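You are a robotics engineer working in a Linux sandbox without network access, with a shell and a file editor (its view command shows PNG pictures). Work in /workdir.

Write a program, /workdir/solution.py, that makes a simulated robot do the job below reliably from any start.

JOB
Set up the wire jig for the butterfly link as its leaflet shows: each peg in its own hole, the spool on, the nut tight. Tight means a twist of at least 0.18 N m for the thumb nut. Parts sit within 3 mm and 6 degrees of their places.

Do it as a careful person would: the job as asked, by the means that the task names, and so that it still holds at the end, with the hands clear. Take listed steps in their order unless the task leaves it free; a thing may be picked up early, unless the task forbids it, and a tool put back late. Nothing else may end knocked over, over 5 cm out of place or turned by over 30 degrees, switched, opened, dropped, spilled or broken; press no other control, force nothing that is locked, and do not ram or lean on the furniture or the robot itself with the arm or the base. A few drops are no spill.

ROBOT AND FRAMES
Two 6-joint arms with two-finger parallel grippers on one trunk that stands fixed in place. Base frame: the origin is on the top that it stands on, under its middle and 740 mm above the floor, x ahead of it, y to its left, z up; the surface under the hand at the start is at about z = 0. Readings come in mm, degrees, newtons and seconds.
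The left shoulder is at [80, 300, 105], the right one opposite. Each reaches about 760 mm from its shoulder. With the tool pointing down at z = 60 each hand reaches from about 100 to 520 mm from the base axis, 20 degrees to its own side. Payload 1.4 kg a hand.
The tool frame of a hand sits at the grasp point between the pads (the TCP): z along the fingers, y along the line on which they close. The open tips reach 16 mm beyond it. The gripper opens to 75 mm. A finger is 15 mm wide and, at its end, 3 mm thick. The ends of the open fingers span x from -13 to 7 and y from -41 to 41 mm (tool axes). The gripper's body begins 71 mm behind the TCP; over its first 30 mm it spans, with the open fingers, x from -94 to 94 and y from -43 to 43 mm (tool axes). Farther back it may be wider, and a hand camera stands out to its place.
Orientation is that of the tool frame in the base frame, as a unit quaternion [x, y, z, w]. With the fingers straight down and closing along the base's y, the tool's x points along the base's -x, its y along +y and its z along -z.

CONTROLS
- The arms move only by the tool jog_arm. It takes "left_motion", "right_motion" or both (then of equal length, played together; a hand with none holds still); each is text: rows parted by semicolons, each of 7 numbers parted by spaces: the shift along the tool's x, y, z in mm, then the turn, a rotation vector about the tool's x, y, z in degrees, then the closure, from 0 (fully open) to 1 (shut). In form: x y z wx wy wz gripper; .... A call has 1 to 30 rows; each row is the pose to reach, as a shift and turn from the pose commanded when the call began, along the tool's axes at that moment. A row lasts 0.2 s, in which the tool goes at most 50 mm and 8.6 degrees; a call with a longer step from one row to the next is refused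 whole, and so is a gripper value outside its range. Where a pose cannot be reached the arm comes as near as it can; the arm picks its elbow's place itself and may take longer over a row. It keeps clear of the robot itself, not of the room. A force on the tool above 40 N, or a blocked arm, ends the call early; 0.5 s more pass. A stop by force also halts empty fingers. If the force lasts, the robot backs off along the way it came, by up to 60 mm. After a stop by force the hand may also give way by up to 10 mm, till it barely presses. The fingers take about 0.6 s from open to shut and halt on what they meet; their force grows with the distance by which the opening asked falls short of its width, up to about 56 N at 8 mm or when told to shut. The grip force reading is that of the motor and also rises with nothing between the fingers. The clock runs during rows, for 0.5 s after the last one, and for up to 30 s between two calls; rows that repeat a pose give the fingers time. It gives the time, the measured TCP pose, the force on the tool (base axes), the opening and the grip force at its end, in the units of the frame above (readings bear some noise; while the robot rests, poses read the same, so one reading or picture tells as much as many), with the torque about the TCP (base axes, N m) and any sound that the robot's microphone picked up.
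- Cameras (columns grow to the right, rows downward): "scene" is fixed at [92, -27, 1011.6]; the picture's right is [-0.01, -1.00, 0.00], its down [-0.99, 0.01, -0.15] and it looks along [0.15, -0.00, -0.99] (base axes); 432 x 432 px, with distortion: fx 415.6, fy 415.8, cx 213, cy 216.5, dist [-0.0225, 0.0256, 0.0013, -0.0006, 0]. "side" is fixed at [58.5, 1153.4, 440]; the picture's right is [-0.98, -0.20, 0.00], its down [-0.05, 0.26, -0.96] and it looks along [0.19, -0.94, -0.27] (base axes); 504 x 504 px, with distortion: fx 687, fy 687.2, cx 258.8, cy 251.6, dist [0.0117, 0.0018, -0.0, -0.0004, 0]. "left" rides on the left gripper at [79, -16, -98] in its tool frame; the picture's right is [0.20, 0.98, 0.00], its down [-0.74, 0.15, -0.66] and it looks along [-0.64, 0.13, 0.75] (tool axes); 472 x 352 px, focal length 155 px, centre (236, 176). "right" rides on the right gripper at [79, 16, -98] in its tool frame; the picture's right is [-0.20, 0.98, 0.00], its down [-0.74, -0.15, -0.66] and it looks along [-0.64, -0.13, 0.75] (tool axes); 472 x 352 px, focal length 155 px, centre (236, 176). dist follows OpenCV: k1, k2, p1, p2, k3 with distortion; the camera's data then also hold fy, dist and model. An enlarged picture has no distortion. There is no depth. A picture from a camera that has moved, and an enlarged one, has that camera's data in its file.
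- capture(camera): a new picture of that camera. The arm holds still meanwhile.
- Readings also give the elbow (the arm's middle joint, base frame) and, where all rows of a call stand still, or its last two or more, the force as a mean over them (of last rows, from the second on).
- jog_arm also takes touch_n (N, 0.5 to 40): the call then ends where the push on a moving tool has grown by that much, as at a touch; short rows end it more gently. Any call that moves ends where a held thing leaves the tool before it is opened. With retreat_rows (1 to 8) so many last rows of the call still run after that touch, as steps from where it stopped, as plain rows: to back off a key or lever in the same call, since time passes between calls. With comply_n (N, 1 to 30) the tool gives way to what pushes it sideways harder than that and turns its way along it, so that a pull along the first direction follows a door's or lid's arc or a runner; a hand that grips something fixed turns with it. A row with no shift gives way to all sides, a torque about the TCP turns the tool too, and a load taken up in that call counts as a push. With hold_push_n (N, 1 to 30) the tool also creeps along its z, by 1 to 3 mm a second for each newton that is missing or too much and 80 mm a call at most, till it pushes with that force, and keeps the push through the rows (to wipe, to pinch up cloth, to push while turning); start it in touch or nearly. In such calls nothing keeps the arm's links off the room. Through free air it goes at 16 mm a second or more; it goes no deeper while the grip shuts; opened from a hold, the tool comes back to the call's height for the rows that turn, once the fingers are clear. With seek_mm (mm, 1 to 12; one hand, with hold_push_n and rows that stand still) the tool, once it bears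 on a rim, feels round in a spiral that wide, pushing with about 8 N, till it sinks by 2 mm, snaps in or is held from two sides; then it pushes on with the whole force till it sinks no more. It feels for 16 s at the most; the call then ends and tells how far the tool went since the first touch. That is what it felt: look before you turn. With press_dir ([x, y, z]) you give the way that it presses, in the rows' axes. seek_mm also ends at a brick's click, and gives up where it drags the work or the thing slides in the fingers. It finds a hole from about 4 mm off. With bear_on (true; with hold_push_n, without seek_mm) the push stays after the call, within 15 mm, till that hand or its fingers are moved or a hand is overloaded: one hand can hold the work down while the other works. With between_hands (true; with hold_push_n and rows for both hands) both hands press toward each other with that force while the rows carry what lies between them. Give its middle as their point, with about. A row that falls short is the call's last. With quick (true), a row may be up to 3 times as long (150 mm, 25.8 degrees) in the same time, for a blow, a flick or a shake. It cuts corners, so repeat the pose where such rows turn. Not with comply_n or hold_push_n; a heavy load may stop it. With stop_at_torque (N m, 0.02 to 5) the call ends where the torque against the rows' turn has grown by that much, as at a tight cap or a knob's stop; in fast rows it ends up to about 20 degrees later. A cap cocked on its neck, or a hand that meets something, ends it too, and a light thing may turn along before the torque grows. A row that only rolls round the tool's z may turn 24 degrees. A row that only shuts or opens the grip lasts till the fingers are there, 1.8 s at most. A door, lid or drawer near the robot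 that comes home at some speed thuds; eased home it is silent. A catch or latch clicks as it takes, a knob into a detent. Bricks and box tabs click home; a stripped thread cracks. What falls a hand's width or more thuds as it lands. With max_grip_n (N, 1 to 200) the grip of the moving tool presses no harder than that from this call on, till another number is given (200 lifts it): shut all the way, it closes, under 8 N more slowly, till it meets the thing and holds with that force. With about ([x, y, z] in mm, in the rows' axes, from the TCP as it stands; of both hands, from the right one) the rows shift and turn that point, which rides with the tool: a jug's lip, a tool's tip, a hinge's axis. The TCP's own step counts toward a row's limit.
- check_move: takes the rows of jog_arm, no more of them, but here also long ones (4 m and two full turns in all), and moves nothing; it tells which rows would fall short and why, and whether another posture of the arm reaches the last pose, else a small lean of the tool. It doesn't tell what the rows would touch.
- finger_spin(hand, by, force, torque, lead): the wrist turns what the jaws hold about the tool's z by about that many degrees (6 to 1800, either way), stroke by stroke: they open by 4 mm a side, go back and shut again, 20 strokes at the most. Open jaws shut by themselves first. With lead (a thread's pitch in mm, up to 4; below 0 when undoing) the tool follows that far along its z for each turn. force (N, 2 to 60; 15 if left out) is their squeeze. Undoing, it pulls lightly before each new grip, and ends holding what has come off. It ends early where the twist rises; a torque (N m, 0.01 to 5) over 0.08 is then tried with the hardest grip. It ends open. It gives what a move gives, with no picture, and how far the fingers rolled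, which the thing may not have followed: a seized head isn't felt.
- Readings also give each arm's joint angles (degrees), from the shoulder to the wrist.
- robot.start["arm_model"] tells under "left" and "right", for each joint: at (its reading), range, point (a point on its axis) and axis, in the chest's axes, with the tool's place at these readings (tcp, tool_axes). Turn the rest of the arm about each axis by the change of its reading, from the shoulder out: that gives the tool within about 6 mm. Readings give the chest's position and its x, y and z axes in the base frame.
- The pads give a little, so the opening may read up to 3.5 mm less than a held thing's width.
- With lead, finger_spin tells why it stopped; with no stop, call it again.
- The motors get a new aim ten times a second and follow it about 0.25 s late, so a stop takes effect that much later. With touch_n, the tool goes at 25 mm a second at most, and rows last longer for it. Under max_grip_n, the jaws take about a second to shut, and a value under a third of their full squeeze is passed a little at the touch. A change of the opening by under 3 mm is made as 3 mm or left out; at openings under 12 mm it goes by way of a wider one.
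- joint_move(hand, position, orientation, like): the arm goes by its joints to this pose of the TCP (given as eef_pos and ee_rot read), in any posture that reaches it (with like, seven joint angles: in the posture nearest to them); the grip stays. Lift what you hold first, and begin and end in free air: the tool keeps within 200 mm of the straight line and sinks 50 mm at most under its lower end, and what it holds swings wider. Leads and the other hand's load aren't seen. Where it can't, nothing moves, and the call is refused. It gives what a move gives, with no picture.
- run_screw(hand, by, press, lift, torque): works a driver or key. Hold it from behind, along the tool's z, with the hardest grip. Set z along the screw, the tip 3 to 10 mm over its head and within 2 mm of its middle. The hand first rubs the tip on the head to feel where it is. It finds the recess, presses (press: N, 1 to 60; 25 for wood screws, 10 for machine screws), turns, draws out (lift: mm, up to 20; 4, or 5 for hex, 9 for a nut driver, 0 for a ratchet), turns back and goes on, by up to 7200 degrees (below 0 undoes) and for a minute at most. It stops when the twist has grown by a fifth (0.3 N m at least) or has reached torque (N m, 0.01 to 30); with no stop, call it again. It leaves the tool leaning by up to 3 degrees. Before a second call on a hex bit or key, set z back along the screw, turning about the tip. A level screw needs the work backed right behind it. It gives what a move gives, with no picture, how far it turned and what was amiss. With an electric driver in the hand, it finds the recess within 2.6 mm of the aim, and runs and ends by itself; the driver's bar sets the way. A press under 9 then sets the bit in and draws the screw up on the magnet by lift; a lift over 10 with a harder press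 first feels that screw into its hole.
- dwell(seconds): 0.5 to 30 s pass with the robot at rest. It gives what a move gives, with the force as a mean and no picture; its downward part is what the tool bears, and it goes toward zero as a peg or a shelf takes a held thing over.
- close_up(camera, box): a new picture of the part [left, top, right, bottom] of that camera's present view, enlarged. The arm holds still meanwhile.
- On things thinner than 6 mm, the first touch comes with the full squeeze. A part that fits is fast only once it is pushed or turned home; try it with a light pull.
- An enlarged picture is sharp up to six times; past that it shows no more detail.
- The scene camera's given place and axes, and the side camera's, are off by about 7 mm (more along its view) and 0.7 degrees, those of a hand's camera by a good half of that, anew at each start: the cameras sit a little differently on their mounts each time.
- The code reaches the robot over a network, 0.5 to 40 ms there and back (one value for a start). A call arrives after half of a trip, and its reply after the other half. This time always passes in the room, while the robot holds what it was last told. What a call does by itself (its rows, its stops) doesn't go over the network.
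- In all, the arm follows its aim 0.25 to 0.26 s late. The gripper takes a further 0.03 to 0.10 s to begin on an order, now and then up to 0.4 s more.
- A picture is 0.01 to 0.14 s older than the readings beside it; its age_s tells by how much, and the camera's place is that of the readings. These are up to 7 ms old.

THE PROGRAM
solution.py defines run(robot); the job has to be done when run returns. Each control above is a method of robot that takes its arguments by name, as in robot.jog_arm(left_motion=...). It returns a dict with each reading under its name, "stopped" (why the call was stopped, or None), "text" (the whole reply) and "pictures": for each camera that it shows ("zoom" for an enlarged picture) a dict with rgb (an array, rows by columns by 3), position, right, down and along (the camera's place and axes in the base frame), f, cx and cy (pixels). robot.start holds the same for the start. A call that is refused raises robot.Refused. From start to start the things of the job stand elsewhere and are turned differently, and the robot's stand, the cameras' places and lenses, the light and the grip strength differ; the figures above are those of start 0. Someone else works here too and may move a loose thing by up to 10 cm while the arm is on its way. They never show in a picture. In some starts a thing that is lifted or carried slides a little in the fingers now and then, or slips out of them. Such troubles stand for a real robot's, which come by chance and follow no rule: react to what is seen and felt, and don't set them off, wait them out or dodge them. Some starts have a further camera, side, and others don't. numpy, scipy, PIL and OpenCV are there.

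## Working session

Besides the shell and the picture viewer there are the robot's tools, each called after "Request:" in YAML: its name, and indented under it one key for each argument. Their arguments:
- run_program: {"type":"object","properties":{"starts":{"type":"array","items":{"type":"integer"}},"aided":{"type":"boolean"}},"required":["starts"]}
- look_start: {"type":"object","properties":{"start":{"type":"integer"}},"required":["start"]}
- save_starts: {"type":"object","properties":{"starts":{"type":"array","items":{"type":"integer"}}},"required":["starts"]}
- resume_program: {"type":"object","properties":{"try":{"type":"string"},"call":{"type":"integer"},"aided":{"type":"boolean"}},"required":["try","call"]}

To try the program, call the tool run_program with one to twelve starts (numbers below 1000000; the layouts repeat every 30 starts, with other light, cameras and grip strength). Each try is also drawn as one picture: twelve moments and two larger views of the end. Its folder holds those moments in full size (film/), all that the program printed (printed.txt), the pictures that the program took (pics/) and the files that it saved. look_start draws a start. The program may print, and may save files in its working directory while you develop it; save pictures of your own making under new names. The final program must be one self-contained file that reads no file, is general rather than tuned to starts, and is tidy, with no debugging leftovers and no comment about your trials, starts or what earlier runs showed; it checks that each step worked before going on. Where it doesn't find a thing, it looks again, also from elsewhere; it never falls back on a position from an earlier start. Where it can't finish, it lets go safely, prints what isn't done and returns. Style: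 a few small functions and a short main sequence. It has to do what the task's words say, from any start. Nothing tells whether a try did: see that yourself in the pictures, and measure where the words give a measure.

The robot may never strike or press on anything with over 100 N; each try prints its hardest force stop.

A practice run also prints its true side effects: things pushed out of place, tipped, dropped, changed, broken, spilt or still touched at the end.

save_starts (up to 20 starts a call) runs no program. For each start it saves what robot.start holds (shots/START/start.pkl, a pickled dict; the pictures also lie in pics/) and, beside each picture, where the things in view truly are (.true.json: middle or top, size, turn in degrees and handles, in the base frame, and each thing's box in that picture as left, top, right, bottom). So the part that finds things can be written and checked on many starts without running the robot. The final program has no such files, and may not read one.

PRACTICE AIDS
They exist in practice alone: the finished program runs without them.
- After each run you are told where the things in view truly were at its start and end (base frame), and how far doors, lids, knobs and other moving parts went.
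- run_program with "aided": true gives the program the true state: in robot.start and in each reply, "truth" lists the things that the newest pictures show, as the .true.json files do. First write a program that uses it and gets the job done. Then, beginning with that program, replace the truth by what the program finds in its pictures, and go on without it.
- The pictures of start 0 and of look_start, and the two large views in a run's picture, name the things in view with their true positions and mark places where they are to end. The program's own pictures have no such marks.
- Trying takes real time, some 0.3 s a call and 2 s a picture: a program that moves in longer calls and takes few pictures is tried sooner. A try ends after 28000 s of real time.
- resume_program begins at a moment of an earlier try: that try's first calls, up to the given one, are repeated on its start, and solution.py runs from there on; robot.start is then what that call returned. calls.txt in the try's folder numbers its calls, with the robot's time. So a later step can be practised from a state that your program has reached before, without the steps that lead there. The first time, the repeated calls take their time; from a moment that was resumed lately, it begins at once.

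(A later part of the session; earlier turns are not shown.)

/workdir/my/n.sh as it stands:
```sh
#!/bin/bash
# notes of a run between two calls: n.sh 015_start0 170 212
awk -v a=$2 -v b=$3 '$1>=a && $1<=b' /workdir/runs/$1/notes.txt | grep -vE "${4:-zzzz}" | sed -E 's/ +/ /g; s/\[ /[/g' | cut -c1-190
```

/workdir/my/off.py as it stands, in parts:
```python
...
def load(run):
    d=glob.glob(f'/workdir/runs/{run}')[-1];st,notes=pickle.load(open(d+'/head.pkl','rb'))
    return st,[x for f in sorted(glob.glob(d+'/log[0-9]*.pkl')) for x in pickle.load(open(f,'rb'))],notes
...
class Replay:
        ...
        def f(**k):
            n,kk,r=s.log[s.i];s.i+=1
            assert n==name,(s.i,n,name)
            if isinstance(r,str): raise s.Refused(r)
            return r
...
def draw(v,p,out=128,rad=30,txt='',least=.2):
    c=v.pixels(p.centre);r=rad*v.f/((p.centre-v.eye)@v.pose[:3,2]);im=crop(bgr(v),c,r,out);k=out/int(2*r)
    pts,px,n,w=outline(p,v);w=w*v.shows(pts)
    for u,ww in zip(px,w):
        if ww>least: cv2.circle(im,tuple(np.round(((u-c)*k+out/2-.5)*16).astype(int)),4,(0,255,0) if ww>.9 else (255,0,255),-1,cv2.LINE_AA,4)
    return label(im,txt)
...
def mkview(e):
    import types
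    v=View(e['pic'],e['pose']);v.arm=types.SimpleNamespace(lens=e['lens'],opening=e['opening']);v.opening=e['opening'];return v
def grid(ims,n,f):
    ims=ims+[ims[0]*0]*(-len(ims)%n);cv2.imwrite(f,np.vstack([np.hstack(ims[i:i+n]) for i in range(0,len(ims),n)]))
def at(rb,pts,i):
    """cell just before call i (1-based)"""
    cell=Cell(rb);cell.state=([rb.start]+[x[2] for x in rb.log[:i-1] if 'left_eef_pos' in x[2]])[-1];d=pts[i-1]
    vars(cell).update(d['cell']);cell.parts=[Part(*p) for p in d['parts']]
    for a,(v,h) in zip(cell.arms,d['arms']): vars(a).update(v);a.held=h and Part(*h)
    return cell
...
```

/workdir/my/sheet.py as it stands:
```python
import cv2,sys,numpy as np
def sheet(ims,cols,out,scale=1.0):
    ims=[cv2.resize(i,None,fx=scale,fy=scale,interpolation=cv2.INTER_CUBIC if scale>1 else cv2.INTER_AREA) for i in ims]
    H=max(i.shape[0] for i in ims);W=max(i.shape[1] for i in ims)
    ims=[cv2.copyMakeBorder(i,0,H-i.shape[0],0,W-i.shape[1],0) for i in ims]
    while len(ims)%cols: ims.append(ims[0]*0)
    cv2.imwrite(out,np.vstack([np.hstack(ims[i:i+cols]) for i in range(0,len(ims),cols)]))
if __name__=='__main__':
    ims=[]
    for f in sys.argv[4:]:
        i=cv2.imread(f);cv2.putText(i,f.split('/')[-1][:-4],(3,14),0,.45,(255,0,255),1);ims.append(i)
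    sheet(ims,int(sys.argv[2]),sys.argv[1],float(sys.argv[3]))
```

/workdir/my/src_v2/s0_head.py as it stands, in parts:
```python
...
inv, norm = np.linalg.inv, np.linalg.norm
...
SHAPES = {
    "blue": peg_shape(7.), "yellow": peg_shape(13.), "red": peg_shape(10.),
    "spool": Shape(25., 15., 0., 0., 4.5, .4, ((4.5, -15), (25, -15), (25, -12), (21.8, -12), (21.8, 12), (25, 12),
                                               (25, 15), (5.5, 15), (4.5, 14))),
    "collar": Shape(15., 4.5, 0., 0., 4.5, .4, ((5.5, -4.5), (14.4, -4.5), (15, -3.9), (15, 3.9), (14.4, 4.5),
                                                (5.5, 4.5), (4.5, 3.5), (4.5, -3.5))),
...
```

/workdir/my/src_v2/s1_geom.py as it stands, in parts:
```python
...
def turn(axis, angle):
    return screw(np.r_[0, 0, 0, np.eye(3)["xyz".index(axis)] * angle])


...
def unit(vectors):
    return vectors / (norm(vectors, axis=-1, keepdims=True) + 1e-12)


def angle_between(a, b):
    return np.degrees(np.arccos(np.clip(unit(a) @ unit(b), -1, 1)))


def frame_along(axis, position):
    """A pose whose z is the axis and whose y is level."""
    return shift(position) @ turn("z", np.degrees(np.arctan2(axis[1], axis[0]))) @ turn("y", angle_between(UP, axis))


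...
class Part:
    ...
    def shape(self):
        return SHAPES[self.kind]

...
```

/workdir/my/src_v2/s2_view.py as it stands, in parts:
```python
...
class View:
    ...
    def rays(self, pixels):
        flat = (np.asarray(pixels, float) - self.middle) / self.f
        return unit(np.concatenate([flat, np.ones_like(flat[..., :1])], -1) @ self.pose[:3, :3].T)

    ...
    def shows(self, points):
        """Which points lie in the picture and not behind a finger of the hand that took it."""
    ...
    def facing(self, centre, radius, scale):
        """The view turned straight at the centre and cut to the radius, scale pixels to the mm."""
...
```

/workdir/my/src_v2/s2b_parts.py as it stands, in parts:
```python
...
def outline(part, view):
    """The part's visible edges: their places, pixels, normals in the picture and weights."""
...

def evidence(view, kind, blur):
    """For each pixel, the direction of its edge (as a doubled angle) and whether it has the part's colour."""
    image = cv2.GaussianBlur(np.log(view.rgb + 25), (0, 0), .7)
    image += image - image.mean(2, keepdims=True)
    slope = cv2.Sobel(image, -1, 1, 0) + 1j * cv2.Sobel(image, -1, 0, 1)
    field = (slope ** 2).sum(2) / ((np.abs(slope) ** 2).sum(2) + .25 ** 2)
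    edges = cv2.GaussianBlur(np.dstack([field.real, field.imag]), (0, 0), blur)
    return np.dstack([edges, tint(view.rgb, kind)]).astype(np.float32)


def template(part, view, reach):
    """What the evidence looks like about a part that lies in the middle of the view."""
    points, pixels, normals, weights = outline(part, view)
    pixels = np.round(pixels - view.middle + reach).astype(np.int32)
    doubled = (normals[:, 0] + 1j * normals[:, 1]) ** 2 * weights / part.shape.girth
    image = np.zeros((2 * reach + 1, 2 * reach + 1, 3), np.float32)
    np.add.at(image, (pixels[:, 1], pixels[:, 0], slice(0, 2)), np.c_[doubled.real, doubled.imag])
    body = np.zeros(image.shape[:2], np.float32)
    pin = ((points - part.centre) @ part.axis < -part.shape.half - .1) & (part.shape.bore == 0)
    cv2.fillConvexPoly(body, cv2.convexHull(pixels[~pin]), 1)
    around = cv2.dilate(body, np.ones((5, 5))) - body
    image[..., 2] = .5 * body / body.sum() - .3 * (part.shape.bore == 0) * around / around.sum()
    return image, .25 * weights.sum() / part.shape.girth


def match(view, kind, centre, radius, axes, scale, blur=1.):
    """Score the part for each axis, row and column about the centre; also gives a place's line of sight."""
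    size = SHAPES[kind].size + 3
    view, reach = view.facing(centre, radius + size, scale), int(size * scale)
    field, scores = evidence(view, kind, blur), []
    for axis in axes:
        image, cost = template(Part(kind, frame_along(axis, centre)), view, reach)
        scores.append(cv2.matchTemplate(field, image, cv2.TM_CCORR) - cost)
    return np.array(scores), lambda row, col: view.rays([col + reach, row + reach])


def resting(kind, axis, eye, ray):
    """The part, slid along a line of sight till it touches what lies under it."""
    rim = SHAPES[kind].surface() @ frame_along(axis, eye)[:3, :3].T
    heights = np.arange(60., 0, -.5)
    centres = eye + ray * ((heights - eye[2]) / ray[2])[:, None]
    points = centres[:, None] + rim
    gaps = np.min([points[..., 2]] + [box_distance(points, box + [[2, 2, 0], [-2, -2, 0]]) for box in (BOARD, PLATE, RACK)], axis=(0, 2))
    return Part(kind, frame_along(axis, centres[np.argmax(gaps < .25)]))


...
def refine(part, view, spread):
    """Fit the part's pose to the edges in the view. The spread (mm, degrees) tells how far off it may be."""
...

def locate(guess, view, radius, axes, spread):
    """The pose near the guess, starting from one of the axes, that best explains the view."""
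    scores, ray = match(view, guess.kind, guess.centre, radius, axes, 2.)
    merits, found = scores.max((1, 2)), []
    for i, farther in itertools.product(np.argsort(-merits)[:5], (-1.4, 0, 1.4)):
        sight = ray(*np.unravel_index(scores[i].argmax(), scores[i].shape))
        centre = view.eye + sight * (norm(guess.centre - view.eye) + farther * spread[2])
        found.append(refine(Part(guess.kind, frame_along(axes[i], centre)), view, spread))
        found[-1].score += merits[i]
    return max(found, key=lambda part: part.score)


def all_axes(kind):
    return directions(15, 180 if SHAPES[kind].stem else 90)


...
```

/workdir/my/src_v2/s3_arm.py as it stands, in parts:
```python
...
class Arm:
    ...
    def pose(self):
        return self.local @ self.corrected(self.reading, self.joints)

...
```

```bash
cd /workdir && cat > my/t7.py <<'E'
import re,glob,sys,numpy as np
for d in sorted(glob.glob(f'runs/{sys.argv[1]}*')):
    out=[];cur=None
    for l in open(d+'/notes.txt'):
        w=l.split()
        if len(w)<2: continue
        v=[float(x) for x in re.findall(r'-?\d+\.?\d*',l)]
        if w[1] in('plan','meeting'):
            cur=[f"{w[0]:>4} {w[2][:3] if w[1]=='plan' else 'MEET'} {'L' if 'left' in l else 'R'} ({v[1]:.0f},{v[2]:.0f}) t{v[4]:.0f}:"];out.append(cur)
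        if cur is None: continue
        if w[1]=='sight': cur.append(f"{v[4]-v[3]:.1f}")
        if w[1]=='held': cur.append(f"h{v[3]:.1f}/{v[6]:.1f}")
        if w[1]=='home': cur.append(f"HOME{v[3]:.1f}")
        if w[1] in('BLOCKED','TROUBLE'): cur.append(w[1][0])
    print(d)
    for c in out:
        if len(c)>3: print(' '.join(c))
E
python3 my/t7.py 015_start[0127]
```

```text
runs/015_start0
  63 blu L (1,-122) t0: -2.9 -2.4 -2.4 h12.1/14.5 h12.0/13.7 HOME-0.1
 104 blu R (150,147) t0: -2.4 -2.0 -3.4 h11.4/13.4 h11.6/9.2 T
 169 blu L (223,-119) t0: 1.4 2.7 3.6 h11.1/7.5 h11.2/7.5 HOME2.2 T
 238 blu L (36,-101) t0: -1.0 -0.3 -0.8 h11.5/12.8 h11.8/9.0 B h11.5/12.5 h11.8/8.8 B h11.5/12.5 h11.6/13.2 HOME-0.2
 308 blu R (51,78) t180: -2.6 -1.8 0.0 h28.1/27.6 h28.0/26.4
 334 MEET R (1,83) t33: h28.0/27.6 0.3 2.1 2.9 h12.1/13.8 h12.0/9.6 B h11.5/16.3 h12.0/9.4 B h11.5/16.2 h11.7/15.1 HOME-0.9 T
 435 blu L (-21,-19) t0: -3.0 -2.1 -2.5 h12.1/14.1 h12.1/14.4 HOME0.2
 471 blu R (128,130) t90: -2.2 -1.6 -2.0 h12.0/12.7 h12.1/12.6
 494 MEET R (1,38) t-9: h12.2/13.4 0.6 -0.2 -0.9 h12.4/10.2 h12.1/14.7 HOME-0.1
 539 yel L (82,151) t0: 0.3 1.9 0.9 h12.2/11.2 h12.1/11.4 B T
 601 yel L (-4,17) t0: -1.8 -1.3 -1.6 h12.2/13.7 h12.2/13.9 HOME0.7
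 644 yel R (339,-39) t180: -3.4 -2.2 -1.8 h27.0/28.6 h26.6/28.2
 661 MEET R (0,83) t33: h26.6/27.9 0.3 1.6 2.7 h13.0/15.7 h12.9/15.5 B h13.0/16.1 HOME0.0
 708 red R (244,146) t0: -2.4 -2.0 -2.7 h11.4/15.0 T
 747 red R (66,-31) t90: -0.9 -0.0 -0.0 h11.5/12.3 h11.5/12.1
 768 MEET R (1,41) t-9: h11.5/12.5 -1.1 -1.6 -0.5 h12.3/13.2 h12.2/13.6 T
 834 red L (-156,50) t0: -2.8 -2.7 -2.6 h11.2/14.6 h11.3/15.0 HOME1.7
 871 red L (50,134) t90: -0.1 1.7 0.5 h11.0/10.3
 906 red L (-155,50) t90: 0.0 -4.6 -4.6 T
 945 red L (-129,73) t90: -3.0 -2.9 -2.7 h11.6/14.8
 973 red L (-155,50) t90: 0.0 -4.2 -4.2 h12.8/15.9 h12.8/15.9
 993 MEET R (1,37) t-8: h12.7/15.9 -3.6 -3.4 -3.2 h12.7/15.5 h12.7/16.2 HOME2.0
1039 spo L (-149,136) t0: -2.8 -2.5 -2.5 h11.2/13.9 h11.2/14.0 HOME1.7
1084 col L (-196,-20) t0: -3.7 -3.0 -3.0 h15.8/18.3 h15.9/18.3 HOME1.6
1129 nut L (-184,-87) t0: -1.8 -1.4 -1.3 h11.8/13.5 h11.8/13.2 HOME9.7
runs/015_start1
  64 blu R (225,-70) t0: -0.9 -0.8 -1.4 h12.0/10.8 h11.7/13.1 HOME0.7
 101 blu R (117,-136) t0: -4.0 -1.7 -1.7 h12.0/12.8 h12.4/14.0 HOME-0.9
 133 blu R (179,-105) t0: -2.3 -1.3 -1.1 h11.9/14.1 h11.9/14.3 HOME-0.3
 172 blu L (-77,145) t0: -3.7 -2.6 -3.4 h10.5/13.0 h10.5/14.3 B h10.3/13.8 h10.3/14.4 HOME2.8
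 227 yel R (295,-83) t0: -2.4 -1.3 -1.3 h12.1/13.5 h12.0/13.0 HOME-0.3
 296 yel L (-69,141) t90: -1.5 -2.0 T
 331 yel L (-69,145) t90: -1.7 -1.8 0.9 T
 371 yel L (-71,149) t90: -1.4 -2.1 -1.3 h11.8/12.3 h11.8/12.3
 391 MEET R (1,40) t-6: h11.8/13.0 -1.0 -0.5 -0.3 h11.7/12.1 h11.8/12.8 HOME-0.1
 436 red R (136,177) t0: -1.1 -0.8 -0.4 h11.3/9.4 h11.3/9.5 B T
 491 red R (15,-37) t0: -1.4 -0.7 -0.6 h12.2/12.7 h12.2/12.9 HOME-0.7
 527 red R (251,147) t90: -1.1 -0.6 -0.9 h11.3/9.8
 556 red R (70,110) t90: -0.8 -0.5 -0.4 h13.4/12.1 h13.3/12.1
 571 MEET R (1,36) t-5: h13.3/12.4 -2.3 -2.7 -2.0 h12.8/15.1 h12.8/15.8 HOME0.0
 617 spo L (-188,90) t0: 0.0 0.0 0.0 h11.7/11.8 h13.2/13.6 HOME-0.6
 668 col L (-235,13) t0: 0.0 -4.6 -4.5 h16.3/19.6 h16.0/18.9 HOME2.9
 709 nut L (-149,-82) t0: -1.0 -1.1 -1.5 h11.8/12.9 h12.0/14.1 HOME8.4
runs/015_start2
  65 blu R (175,-105) t0: -3.1 -2.6 -1.8 h12.3/13.7 h12.3/14.5 HOME-0.5
 101 blu R (226,-61) t0: -1.1 -1.6 -2.3 h11.7/11.3 h11.4/13.8 HOME0.7
 139 blu R (49,172) t0: -2.9 -2.2 -1.9 h12.6/15.8 h12.6/15.6 HOME0.6
 187 blu R (290,-17) t31: 0.0 0.0 0.0 T
 228 blu R (276,-16) t30: -0.3 -1.5 3.4 h11.7/11.4 h14.3/10.9 HOME-10.0 T
 297 blu R (98,5) t90: -2.2 -1.8 -1.7 h12.5/13.1 h12.4/13.5
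 315 MEET R (1,37) t-29: h12.4/13.4 -2.4 -2.4 -1.2 h12.4/11.5 h12.4/10.0 HOME2.9
 358 yel R (68,121) t0: -1.6 -1.1 -2.0 h10.2/13.4 h10.2/13.6 HOME0.8
 405 yel R (208,-137) t90: -1.5 -0.7 T
 438 yel R (209,-137) t90: -1.7 -1.1 T
 471 yel R (210,-136) t90: -1.8 -0.7 -0.3 h11.7/12.4 h11.7/12.7
 488 MEET R (1,39) t-29: h11.7/12.7 -2.3 -2.1 -1.2 h11.6/13.0 h11.6/13.1 HOME0.1
 533 red R (273,153) t0: -2.8 -2.4 -3.3 h12.2/14.4 h12.2/14.6 HOME0.3
 574 red L (-34,174) t0: -1.8 -0.0 -0.9 h11.6/11.8 h11.6/11.8 HOME-0.8
 621 spo L (-164,140) t0: -3.5 -1.9 -3.1 h9.9/12.1 h9.9/12.1 HOME1.2 T
 690 spo L (-72,1) t0: -2.6 -2.4 -2.2 h11.2/12.9 h11.2/12.9 HOME1.1
 740 col L (-193,-32) t0: -2.9 -3.3 -2.8 h15.7/17.6 h15.7/17.1 HOME2.0
 785 nut L (-170,-105) t0: -1.6 -1.1 -1.1 h11.8/13.4 h11.8/13.3 HOME10.4
runs/015_start7
  64 blu L (122,-136) t0: -2.3 -0.9 -2.3 h12.2/10.7 h12.2/10.6 HOME-4.3
 103 blu L (8,-81) t0: 2.3 0.9 0.5 h11.9/10.7 h12.1/12.6 HOME-1.8
 142 blu R (328,32) t0: -5.0 -4.2 -3.8 h11.4/14.7 h11.3/15.0 HOME2.0
 182 blu R (192,186) t0: 0.0 -3.9 -4.1 h11.5/10.1 h11.2/15.0 B h11.1/15.2 h11.1/15.2 HOME2.3
 243 yel R (245,-22) t0: -2.7 -2.6 -2.7 h11.9/14.7 h11.9/14.7 HOME1.8
 281 yel R (30,187) t0: -2.2 -1.2 -1.1 h12.7/14.2 h12.7/14.0 HOME-0.4
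 323 red R (272,117) t0: 0.0 0.0 0.0 h11.6/11.1 h11.5/11.0 HOME-2.0
 368 red R (73,80) t0: -2.6 -2.1 -2.1 h11.3/13.7 h11.3/13.6 HOME0.4
 405 spo L (-147,128) t0: -2.2 -2.6 -2.5 h11.7/14.3 h12.8/15.0 HOME1.0
 455 col L (-269,-6) t0: 0.0 0.0 0.0 h15.7/15.5 h15.6/14.9 HOME-0.9
 498 nut L (-193,-53) t0: -2.0 -1.6 -0.9 h11.6/11.4 h11.7/11.2 HOME7.8
```

```bash
cd /workdir && python3 - <<'E'
import re
s=open('src/s2b_parts.py').read()
old=s[s.index('def locate('):s.index('def all_axes')]
new='''def locate(guess, view, radius, axes, spread):
    """The pose near the guess, starting from one of the axes or from the guess itself, that best explains the view."""
    scores, ray = match(view, guess.kind, guess.centre, radius, [guess.axis, *axes], 2.)
    merits, found = scores.max((1, 2)), []
    for i, farther in itertools.product({0, *np.argsort(-merits)[:5]}, (-1.4, 0, 1.4)):
        sight = ray(*np.unravel_index(scores[i].argmax(), scores[i].shape))
        centre = view.eye + sight * (norm(guess.centre - view.eye) + farther * spread[2])
        part = refine(Part(guess.kind, frame_along([guess.axis, *axes][i], centre)), view, spread)
        found.append((merits[i] + 2.5 * part.score - .01 * min(angle_between(part.axis, guess.axis), 8), part))
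        part.score += merits[i]
    return max(found, key=lambda option: option[0])[1]


'''
s=s.replace(old,new)
old=s[s.index('def template('):s.index('def match(')]
new='''def template(part, view, reach, shown):
    """What the evidence looks like about a part that lies in the middle of the view, as far as it is shown."""
    points, pixels, normals, weights = outline(part, view)
    pixels = np.round(pixels - view.middle + reach).astype(np.int32)
    weights = weights * shown[pixels[:, 1], pixels[:, 0]]
    doubled = (normals[:, 0] + 1j * normals[:, 1]) ** 2 * weights / part.shape.girth
    image = np.zeros((2 * reach + 1, 2 * reach + 1, 3), np.float32)
    np.add.at(image, (pixels[:, 1], pixels[:, 0], slice(0, 2)), np.c_[doubled.real, doubled.imag])
    body = np.zeros(image.shape[:2], np.float32)
    pin = ((points - part.centre) @ part.axis < -part.shape.half - .1) & (part.shape.bore == 0)
    cv2.fillConvexPoly(body, cv2.convexHull(pixels[~pin]), 1)
    around = cv2.dilate(body, np.ones((5, 5))) - body
    image[..., 2] = shown * (.5 * body / body.sum() - .3 * (part.shape.bore == 0) * around / around.sum())
    return image, .25 * weights.sum() / part.shape.girth


'''
s=s.replace(old,new)
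s=s.replace('''    field, scores = evidence(view, kind, blur), []
    for axis in axes:
        image, cost = template(Part(kind, frame_along(axis, centre)), view, reach)''','''    field, scores, grid = evidence(view, kind, blur), [], np.mgrid[-reach:reach + 1, -reach:reach + 1].T
    shown = view.shows(view.eye + norm(centre - view.eye) * view.rays(view.middle + grid.reshape(-1, 2))).reshape(grid.shape[:2])
    for axis in axes:
        image, cost = template(Part(kind, frame_along(axis, centre)), view, reach, shown)''')
open('src/s2b_parts.py','w').write(s)
E
cat > my/t8.py <<'E'
exec(open('/workdir/my/off.py').read())
H=pickle.load(open('/tmp/held015.pkl','rb'));t0=time.time();seqs=[]
for e in H:
    if e['first']: p=Part(*e['held']);seqs.append((e,[]))
    v=mkview(e)
    axes=np.array([turn("y", a)[:3, :3] @ unit(p.axis * [1, 0, 1]) for a in range(-30, 31, 6)])
    q=locate(p,v,8,axes,[2,2,2,3,5,3]);seqs[-1][1].append((e['i'],q,p));p=q
print(time.time()-t0)
pickle.dump([(e['run'],[(i,q.kind,q.pose,q.score) for i,q,p in s]) for e,s in seqs],open('/tmp/seq.pkl','wb'))
d=[]
for e,s in seqs:
    z=np.array([q.centre[2] for i,q,p in s]);t=np.array([angle_between(q.axis,p.axis) for i,q,p in s]);d+=list(np.diff(z))
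    if np.ptp(z)>1.2 or t.max()>4: print(e['run'],e['i'],s[0][1].kind,f'{s[0][2].centre[2]:.1f}',' '.join(f'{q.centre[0]:.1f},{q.centre[1]:.1f},{q.centre[2]:.1f}/{a:.0f}/{q.score:.2f}' for (i,q,p),a in zip(s,t)))
print(len(seqs),np.percentile(np.abs(d),[50,80,90,95]))
E
python3 my/t8.py
```

```text
41.38038444519043
start0 78 blue 12.1 -2.2,1.7,9.3/17/0.50 -3.2,1.6,12.2/2/0.47
start0 125 blue 11.2 -2.8,-0.3,12.5/4/0.49 -2.9,-0.5,12.6/2/0.39
start0 254 blue 11.6 -2.1,1.6,12.3/4/0.50 -1.9,1.1,12.9/1/0.47 -3.8,1.2,15.4/2/0.53 -4.0,1.4,15.4/1/0.53 -5.6,1.6,17.4/1/0.55 -3.9,1.3,15.2/3/0.56
start0 332 blue 28.2 7.8,-0.2,27.6/0/0.56 8.4,-0.3,30.5/17/0.16 7.7,-0.3,27.4/13/0.53
start0 351 blue 12.3 -1.8,1.4,10.2/22/0.29 -4.4,2.0,11.7/1/0.38 -6.5,3.5,13.4/3/0.48 -5.3,3.8,10.7/1/0.56 -5.6,1.8,14.8/24/0.50 -1.4,-2.4,22.3/7/0.54
start0 447 blue 12.2 1.2,0.7,15.5/28/0.58 -1.9,1.1,9.8/18/0.61
start0 492 blue 12.0 17.6,-0.4,12.7/12/0.92 17.8,-0.3,12.4/0/0.76 17.2,-0.4,13.4/0/0.98
start0 513 blue 12.5 -3.1,1.6,12.6/3/0.46 -2.3,1.4,9.6/22/0.46
start1 76 blue 12.0 1.7,-0.9,8.5/2/0.43 2.7,0.4,9.6/4/0.67
start1 112 blue 12.1 -1.4,-0.3,12.7/0/0.67 1.1,0.0,9.8/7/0.63
start1 146 blue 11.9 -2.5,-2.1,13.0/0/0.39 -1.6,-0.5,14.3/0/0.69
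start1 192 blue 10.5 2.9,-0.1,9.4/27/0.47 7.0,1.3,9.7/7/0.50 6.0,1.6,8.9/2/0.45 5.6,1.0,3.5/34/0.32
start1 632 spool 11.8 0.7,0.1,11.8/0/1.92 0.9,0.1,13.6/0/1.77
start1 723 nut 11.9 -0.5,-0.3,12.9/1/1.30 -1.3,0.0,14.3/0/1.17
start2 113 blue 11.8 -0.5,-1.3,9.8/1/0.47 -2.9,-1.6,11.6/19/0.54
start2 155 blue 12.7 -1.3,-0.0,14.8/5/0.54 -1.8,-0.3,15.6/5/0.74
start2 244 blue 11.7 0.1,-1.7,10.8/1/0.80 -1.9,-1.5,12.7/1/0.63
start2 334 blue 12.5 -0.0,0.9,8.7/12/0.53 -1.9,1.5,10.7/1/0.49
start3 639 nut 13.7 5.3,0.0,8.0/38/1.27
start6 77 blue 12.4 3.9,-0.6,11.7/29/0.56 4.9,-1.9,9.6/6/0.63
start6 182 blue 13.8 0.8,0.2,11.3/0/0.85 3.1,-0.0,8.4/7/0.66
start6 252 blue 11.5 17.5,-0.2,13.1/27/0.27 18.1,0.1,10.8/8/0.28 21.7,0.2,9.1/22/0.21
start6 270 blue 12.6 1.7,0.5,16.8/29/0.56 3.3,-0.2,14.7/3/0.72
start6 312 blue 11.7 17.7,-0.3,14.4/27/0.27 12.5,-0.3,14.6/32/0.24 10.1,-0.4,14.4/10/0.10
start6 329 blue 11.8 5.1,-0.3,10.8/30/0.62 5.1,-0.4,10.9/2/0.61
start6 457 blue 11.9 0.5,-0.1,12.7/3/0.60 10.5,-0.5,14.0/14/0.40
start6 691 red 11.6 -2.9,-0.3,16.3/2/0.47 -3.7,-0.2,17.5/5/0.66 -3.7,-0.2,17.4/2/0.65 -3.8,-0.3,17.4/6/0.77
start7 77 blue 12.2 1.2,0.6,10.9/6/0.70 1.1,0.6,11.0/1/0.65
start7 116 blue 11.9 0.8,-0.0,10.7/0/0.67 -0.1,0.3,12.1/0/0.65
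start7 201 blue 11.5 2.4,0.4,10.1/14/0.43 1.2,0.2,11.5/3/0.58 2.0,0.4,10.5/1/0.46 1.9,0.3,10.7/1/0.45
start9 345 blue 11.7 17.8,-0.2,15.1/1/0.64 18.5,0.1,13.7/11/0.38 17.6,-0.2,15.4/10/0.56
start9 365 blue 11.3 -0.1,0.8,7.2/1/0.38 -0.9,0.0,11.7/1/0.60
120 [0.32 1.37 2.14 2.94]
```

```bash
cd /workdir && cat > my/t9.py <<'E'
exec(open('/workdir/my/off.py').read())
H=pickle.load(open('/tmp/held015.pkl','rb'));S={(r,i):Part(k,p,sc) for r,s in pickle.load(open('/tmp/seq.pkl','rb')) for i,k,p,sc in s}
want=[('start0',78),('start0',254),('start1',76),('start1',192),('start6',252),('start6',77),('start7',201),('start9',365)];ims=[]
for e in H:
    if (e['run'],e['i']) in want:
        v=mkview(e);p=S[e['run'],e['i']];v.rgb=255*(v.rgb/255)**.65
        a=draw(v,p,380,24,f"{e['run']} {e['i']}",least=9)
        # occlusion model
        c=v.pixels(p.centre);r=24*v.f/((p.centre-v.eye)@v.pose[:3,2]);g=np.mgrid[0:380:8,0:380:8].T.reshape(-1,2)
        sh=v.shows(v.eye+norm(p.centre-v.eye)*v.rays(c+(g-190)/190*r))
        b=draw(v,p,380,24)
        for u in g[~sh]: cv2.circle(b,tuple(u.tolist()),1,(0,0,255),-1)
        ims+=[a,b]
grid(ims,4,'my/a.jpg')
E
python3 my/t9.py
```

```text
(no output)
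```

View /workdir/my/a.jpg

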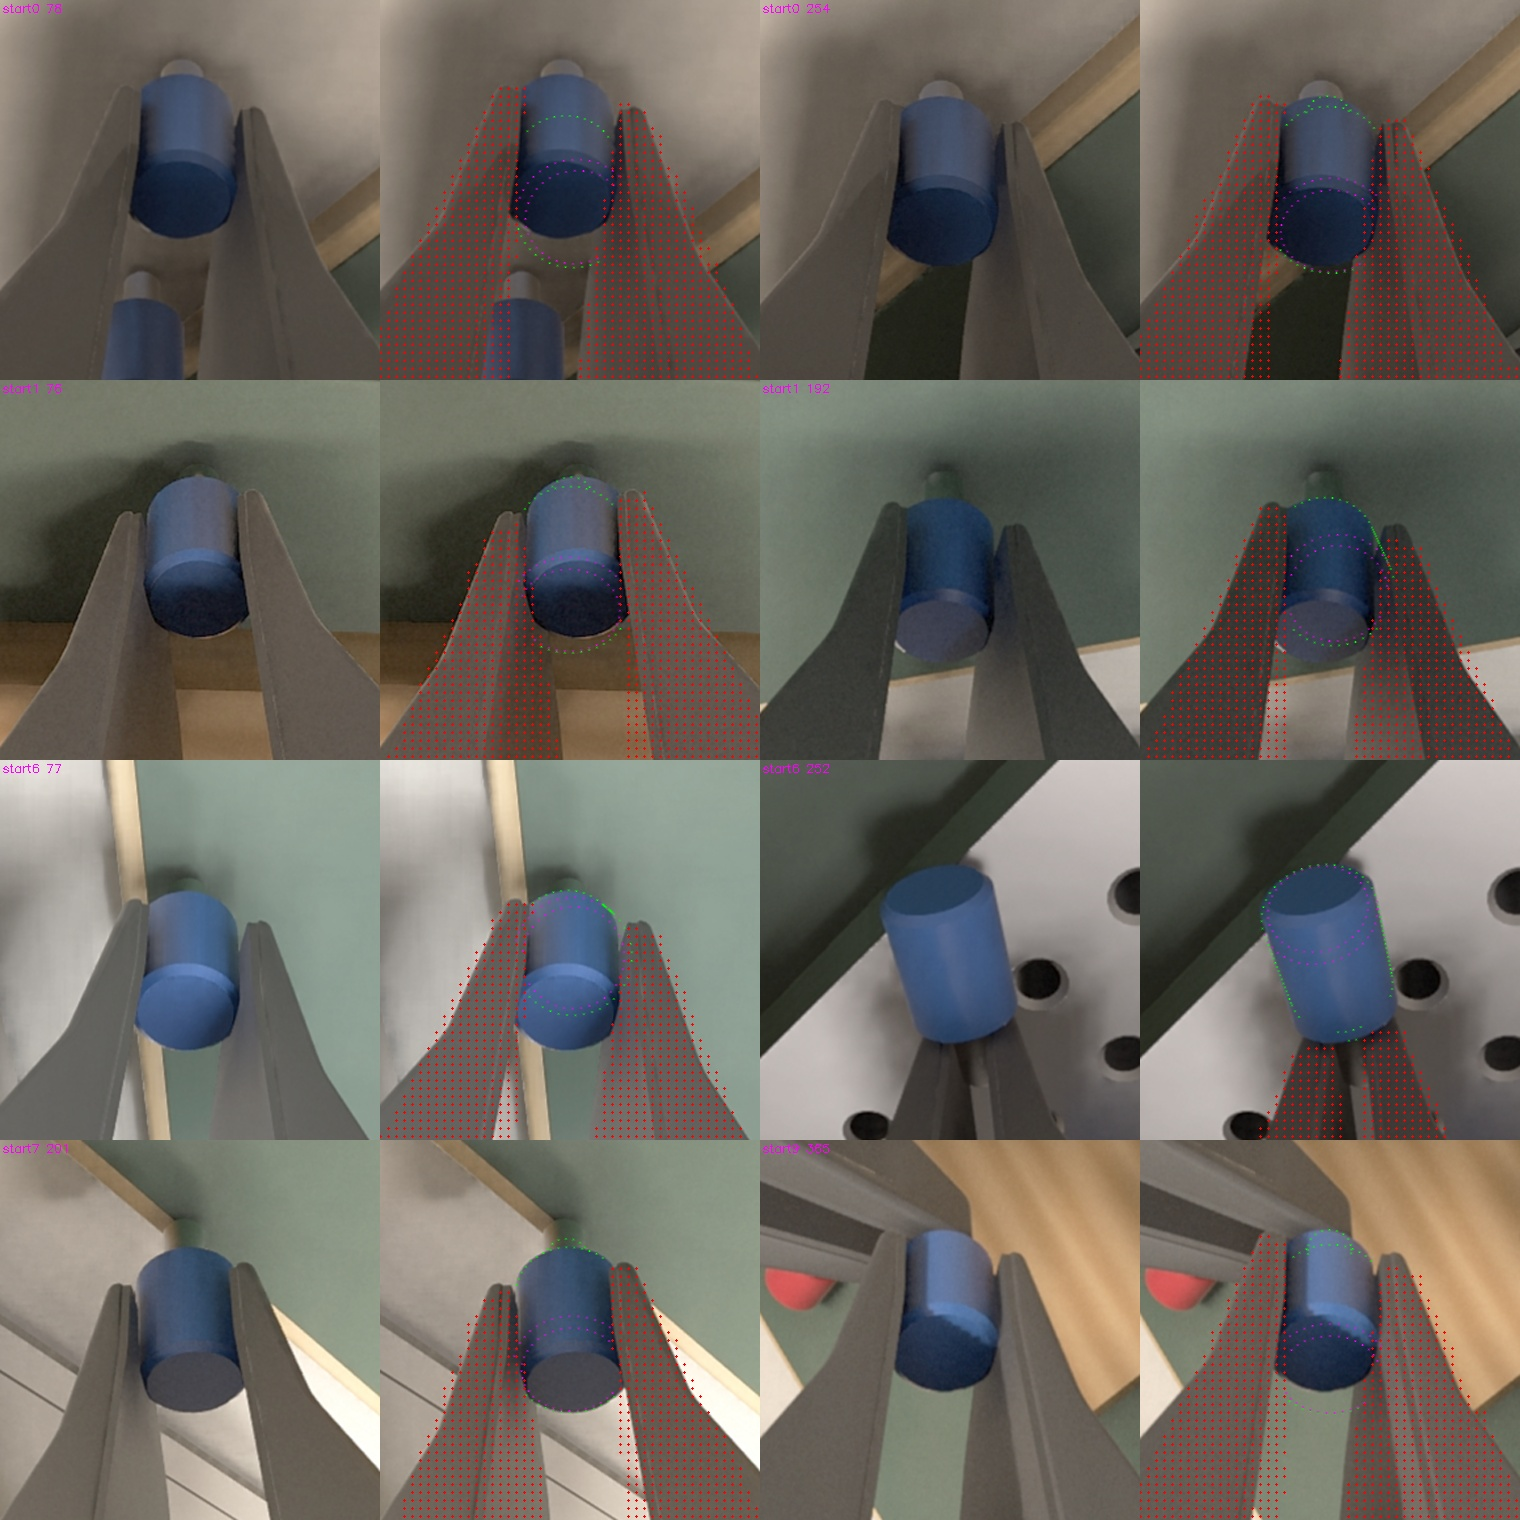

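```bash
cd /workdir && cat > my/t10.py <<'E'
exec(open('/workdir/my/off.py').read())
H=pickle.load(open('/tmp/held015.pkl','rb'));ims=[]
for e in H:
    if (e['run'],e['i']) in [('start6',252),('start0',78)]:
        v=mkview(e);g=Part(*e['held'])
        axes=np.array([turn("y", a)[:3, :3] @ unit(g.axis * [1, 0, 1]) for a in range(-30, 31, 6)])
        scores, ray = match(v, g.kind, g.centre, 8, axes, 2.)
        print(scores.max((1,2)),[np.unravel_index(s.argmax(),s.shape) for s in scores][5],scores.shape)
        q=refine(g,v,[2,2,2,3,5,3]);print(q.centre,q.score,angle_between(q.axis,g.axis))
        ims.append(draw(v,q,380,24))
        size=g.shape.size+3;f=v.facing(g.centre,8+size,2.);reach=int(size*2);gr=np.mgrid[-reach:reach + 1, -reach:reach + 1].T
        sh=f.shows(f.eye + norm(g.centre - f.eye) * f.rays(f.middle + gr.reshape(-1, 2))).reshape(gr.shape[:2])
        t,_=template(g,f,reach,sh);ev=evidence(f,g.kind,1.)
        for im in (f.rgb[...,::-1],128+120*ev,128+120*t/np.abs(t).max((0,1))): ims.append(cv2.resize(im.astype(np.uint8),(380,380),interpolation=0))
grid(ims,4,'my/a.jpg')
E
python3 my/t10.py; my/n.sh 015_start6 250 253
```

```text
[0.42 0.46 0.54 0.52 0.49 0.45 0.41 0.38 0.37 0.36 0.36] (np.int64(14), np.int64(21)) (11, 33, 33)
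[-0.63  0.16 13.75] 0.29171443028197963 0.3667453145764101
[0.07 0.07 0.08 0.07 0.04 0.04 0.04 0.06 0.1  0.1  0.1 ] (np.int64(26), np.int64(22)) (11, 33, 33)
[17.05 -0.19 12.96] 0.6023386576877746 0.8435615463579232
250 closing [-0.18 -0.21 -1.04] [1. 0. -0.]
252 held [17.9 0.03 11.44] raw [16.93 -0.23 13.17] moved [-0.34 0.03 -0.02] axis [1. -0. -0.01] turned 0.80 score 1.44 open 4.70
```

View /workdir/my/a.jpg

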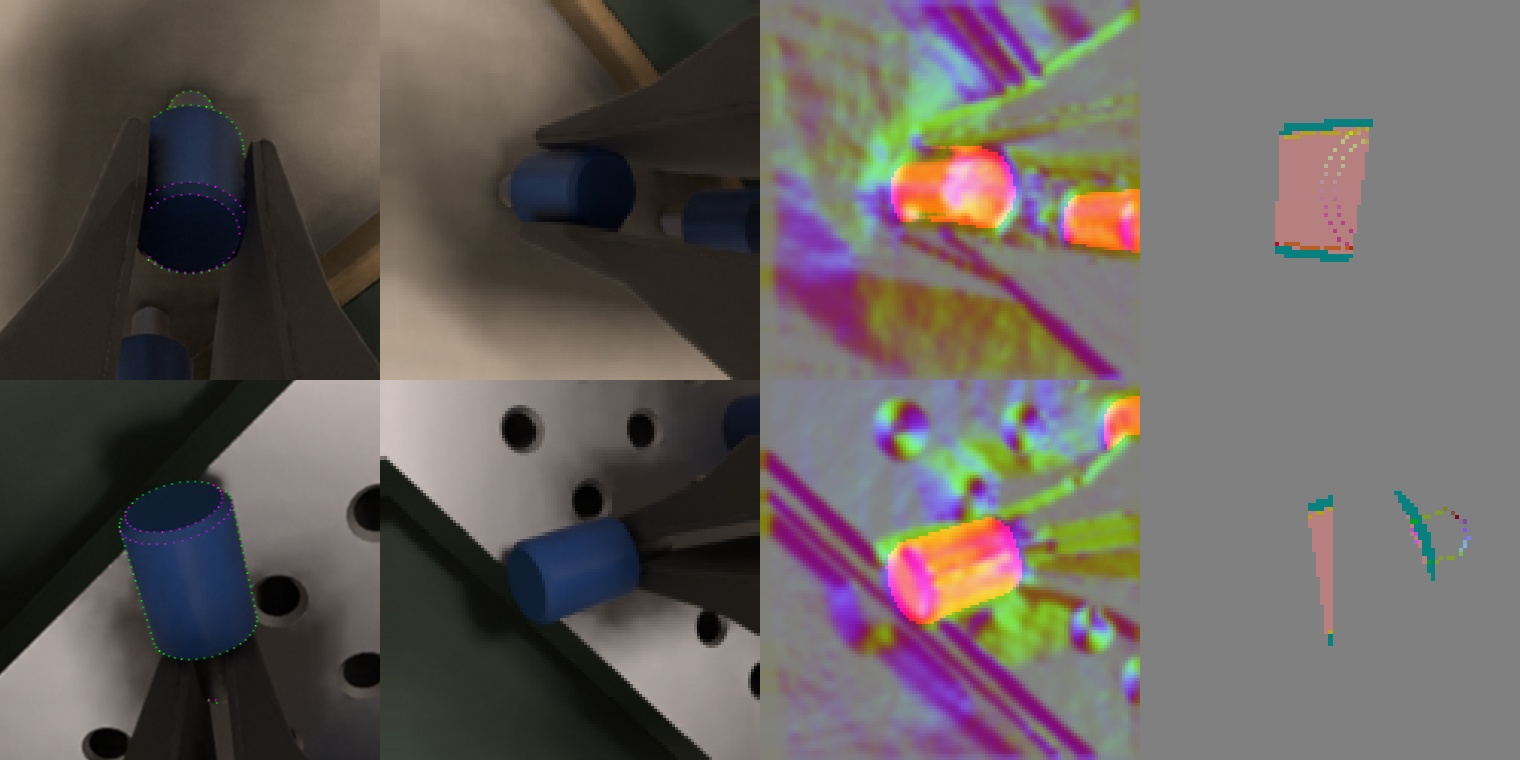

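```bash
cd /workdir && python3 - <<'E'
s=open('src/s2b_parts.py').read()
old=s[s.index('def match('):s.index('def resting(')]
new='''def match(view, kind, centre, radius, axes, scale):
    """Score the part for each axis, row and column about the centre; also gives a place's line of sight."""
    size = SHAPES[kind].size + 3
    facing, reach = view.facing(centre, radius + size, scale), int(size * scale)
    field, scores, grid = evidence(facing, kind), [], np.mgrid[-reach:reach + 1, -reach:reach + 1].T
    shown = view.shows(view.eye + norm(centre - view.eye) * facing.rays(facing.middle + grid.reshape(-1, 2)))
    for axis in axes:
        image, cost = template(Part(kind, frame_along(axis, centre)), facing, reach, shown.reshape(grid.shape[:2]) | (radius > 10))
        scores.append(cv2.matchTemplate(field, image, cv2.TM_CCORR) - cost)
    return np.array(scores), lambda row, col: facing.rays([col + reach, row + reach])


'''
s=s.replace(old,new).replace('def evidence(view, kind, blur):','def evidence(view, kind):').replace('(0, 0), blur)','(0, 0), 1)')
open('src/s2b_parts.py','w').write(s)
E
python3 my/t8.py
```

```text
41.79189610481262
start0 351 blue 12.3 -0.9,-0.2,14.0/3/0.64 -3.6,0.1,17.1/7/0.81 -3.2,0.1,16.6/0/0.82 -3.5,0.1,17.0/1/0.79 -3.8,0.2,17.3/1/0.85 -3.8,0.2,17.4/0/0.88
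start0 492 blue 12.0 17.6,-0.4,12.7/12/1.62 17.8,-0.3,12.4/0/1.49 17.2,-0.4,13.4/0/1.65
start0 1014 red 12.4 -1.5,-0.3,15.5/0/1.03 -2.4,-0.6,16.7/1/0.95
start1 76 blue 12.0 -0.7,-0.4,14.5/0/0.76 0.0,-0.2,13.2/0/0.87
start1 112 blue 12.1 -1.4,-0.3,12.7/0/0.76 -2.2,-0.5,14.3/0/0.77
start1 632 spool 11.8 0.7,0.1,11.8/0/2.04 0.9,0.1,13.5/0/1.92
start1 723 nut 11.9 -0.5,-0.3,12.9/0/1.33 -1.3,0.0,14.2/1/1.12
start3 639 nut 13.7 5.3,0.0,8.0/38/1.27
start6 270 blue 12.6 -0.6,0.3,14.1/1/0.81 0.2,0.1,12.9/1/0.92
start6 457 blue 11.9 -0.6,-0.3,14.2/0/0.75 5.1,-0.5,22.4/10/0.59
start7 77 blue 12.2 1.3,0.5,10.8/6/0.81 1.2,0.6,10.9/0/0.80
start7 116 blue 11.9 0.7,-0.1,10.7/0/0.78 -0.8,0.5,13.0/1/0.76
start9 156 blue 12.3 -0.6,0.5,10.9/0/0.83 0.2,0.2,9.6/1/0.80
start9 238 blue 12.3 -0.2,0.1,13.7/5/0.70
start9 365 blue 11.3 1.7,-0.4,8.6/7/0.73 1.7,-0.7,8.3/3/0.70
120 [0.24 0.59 0.81 1.28]
```

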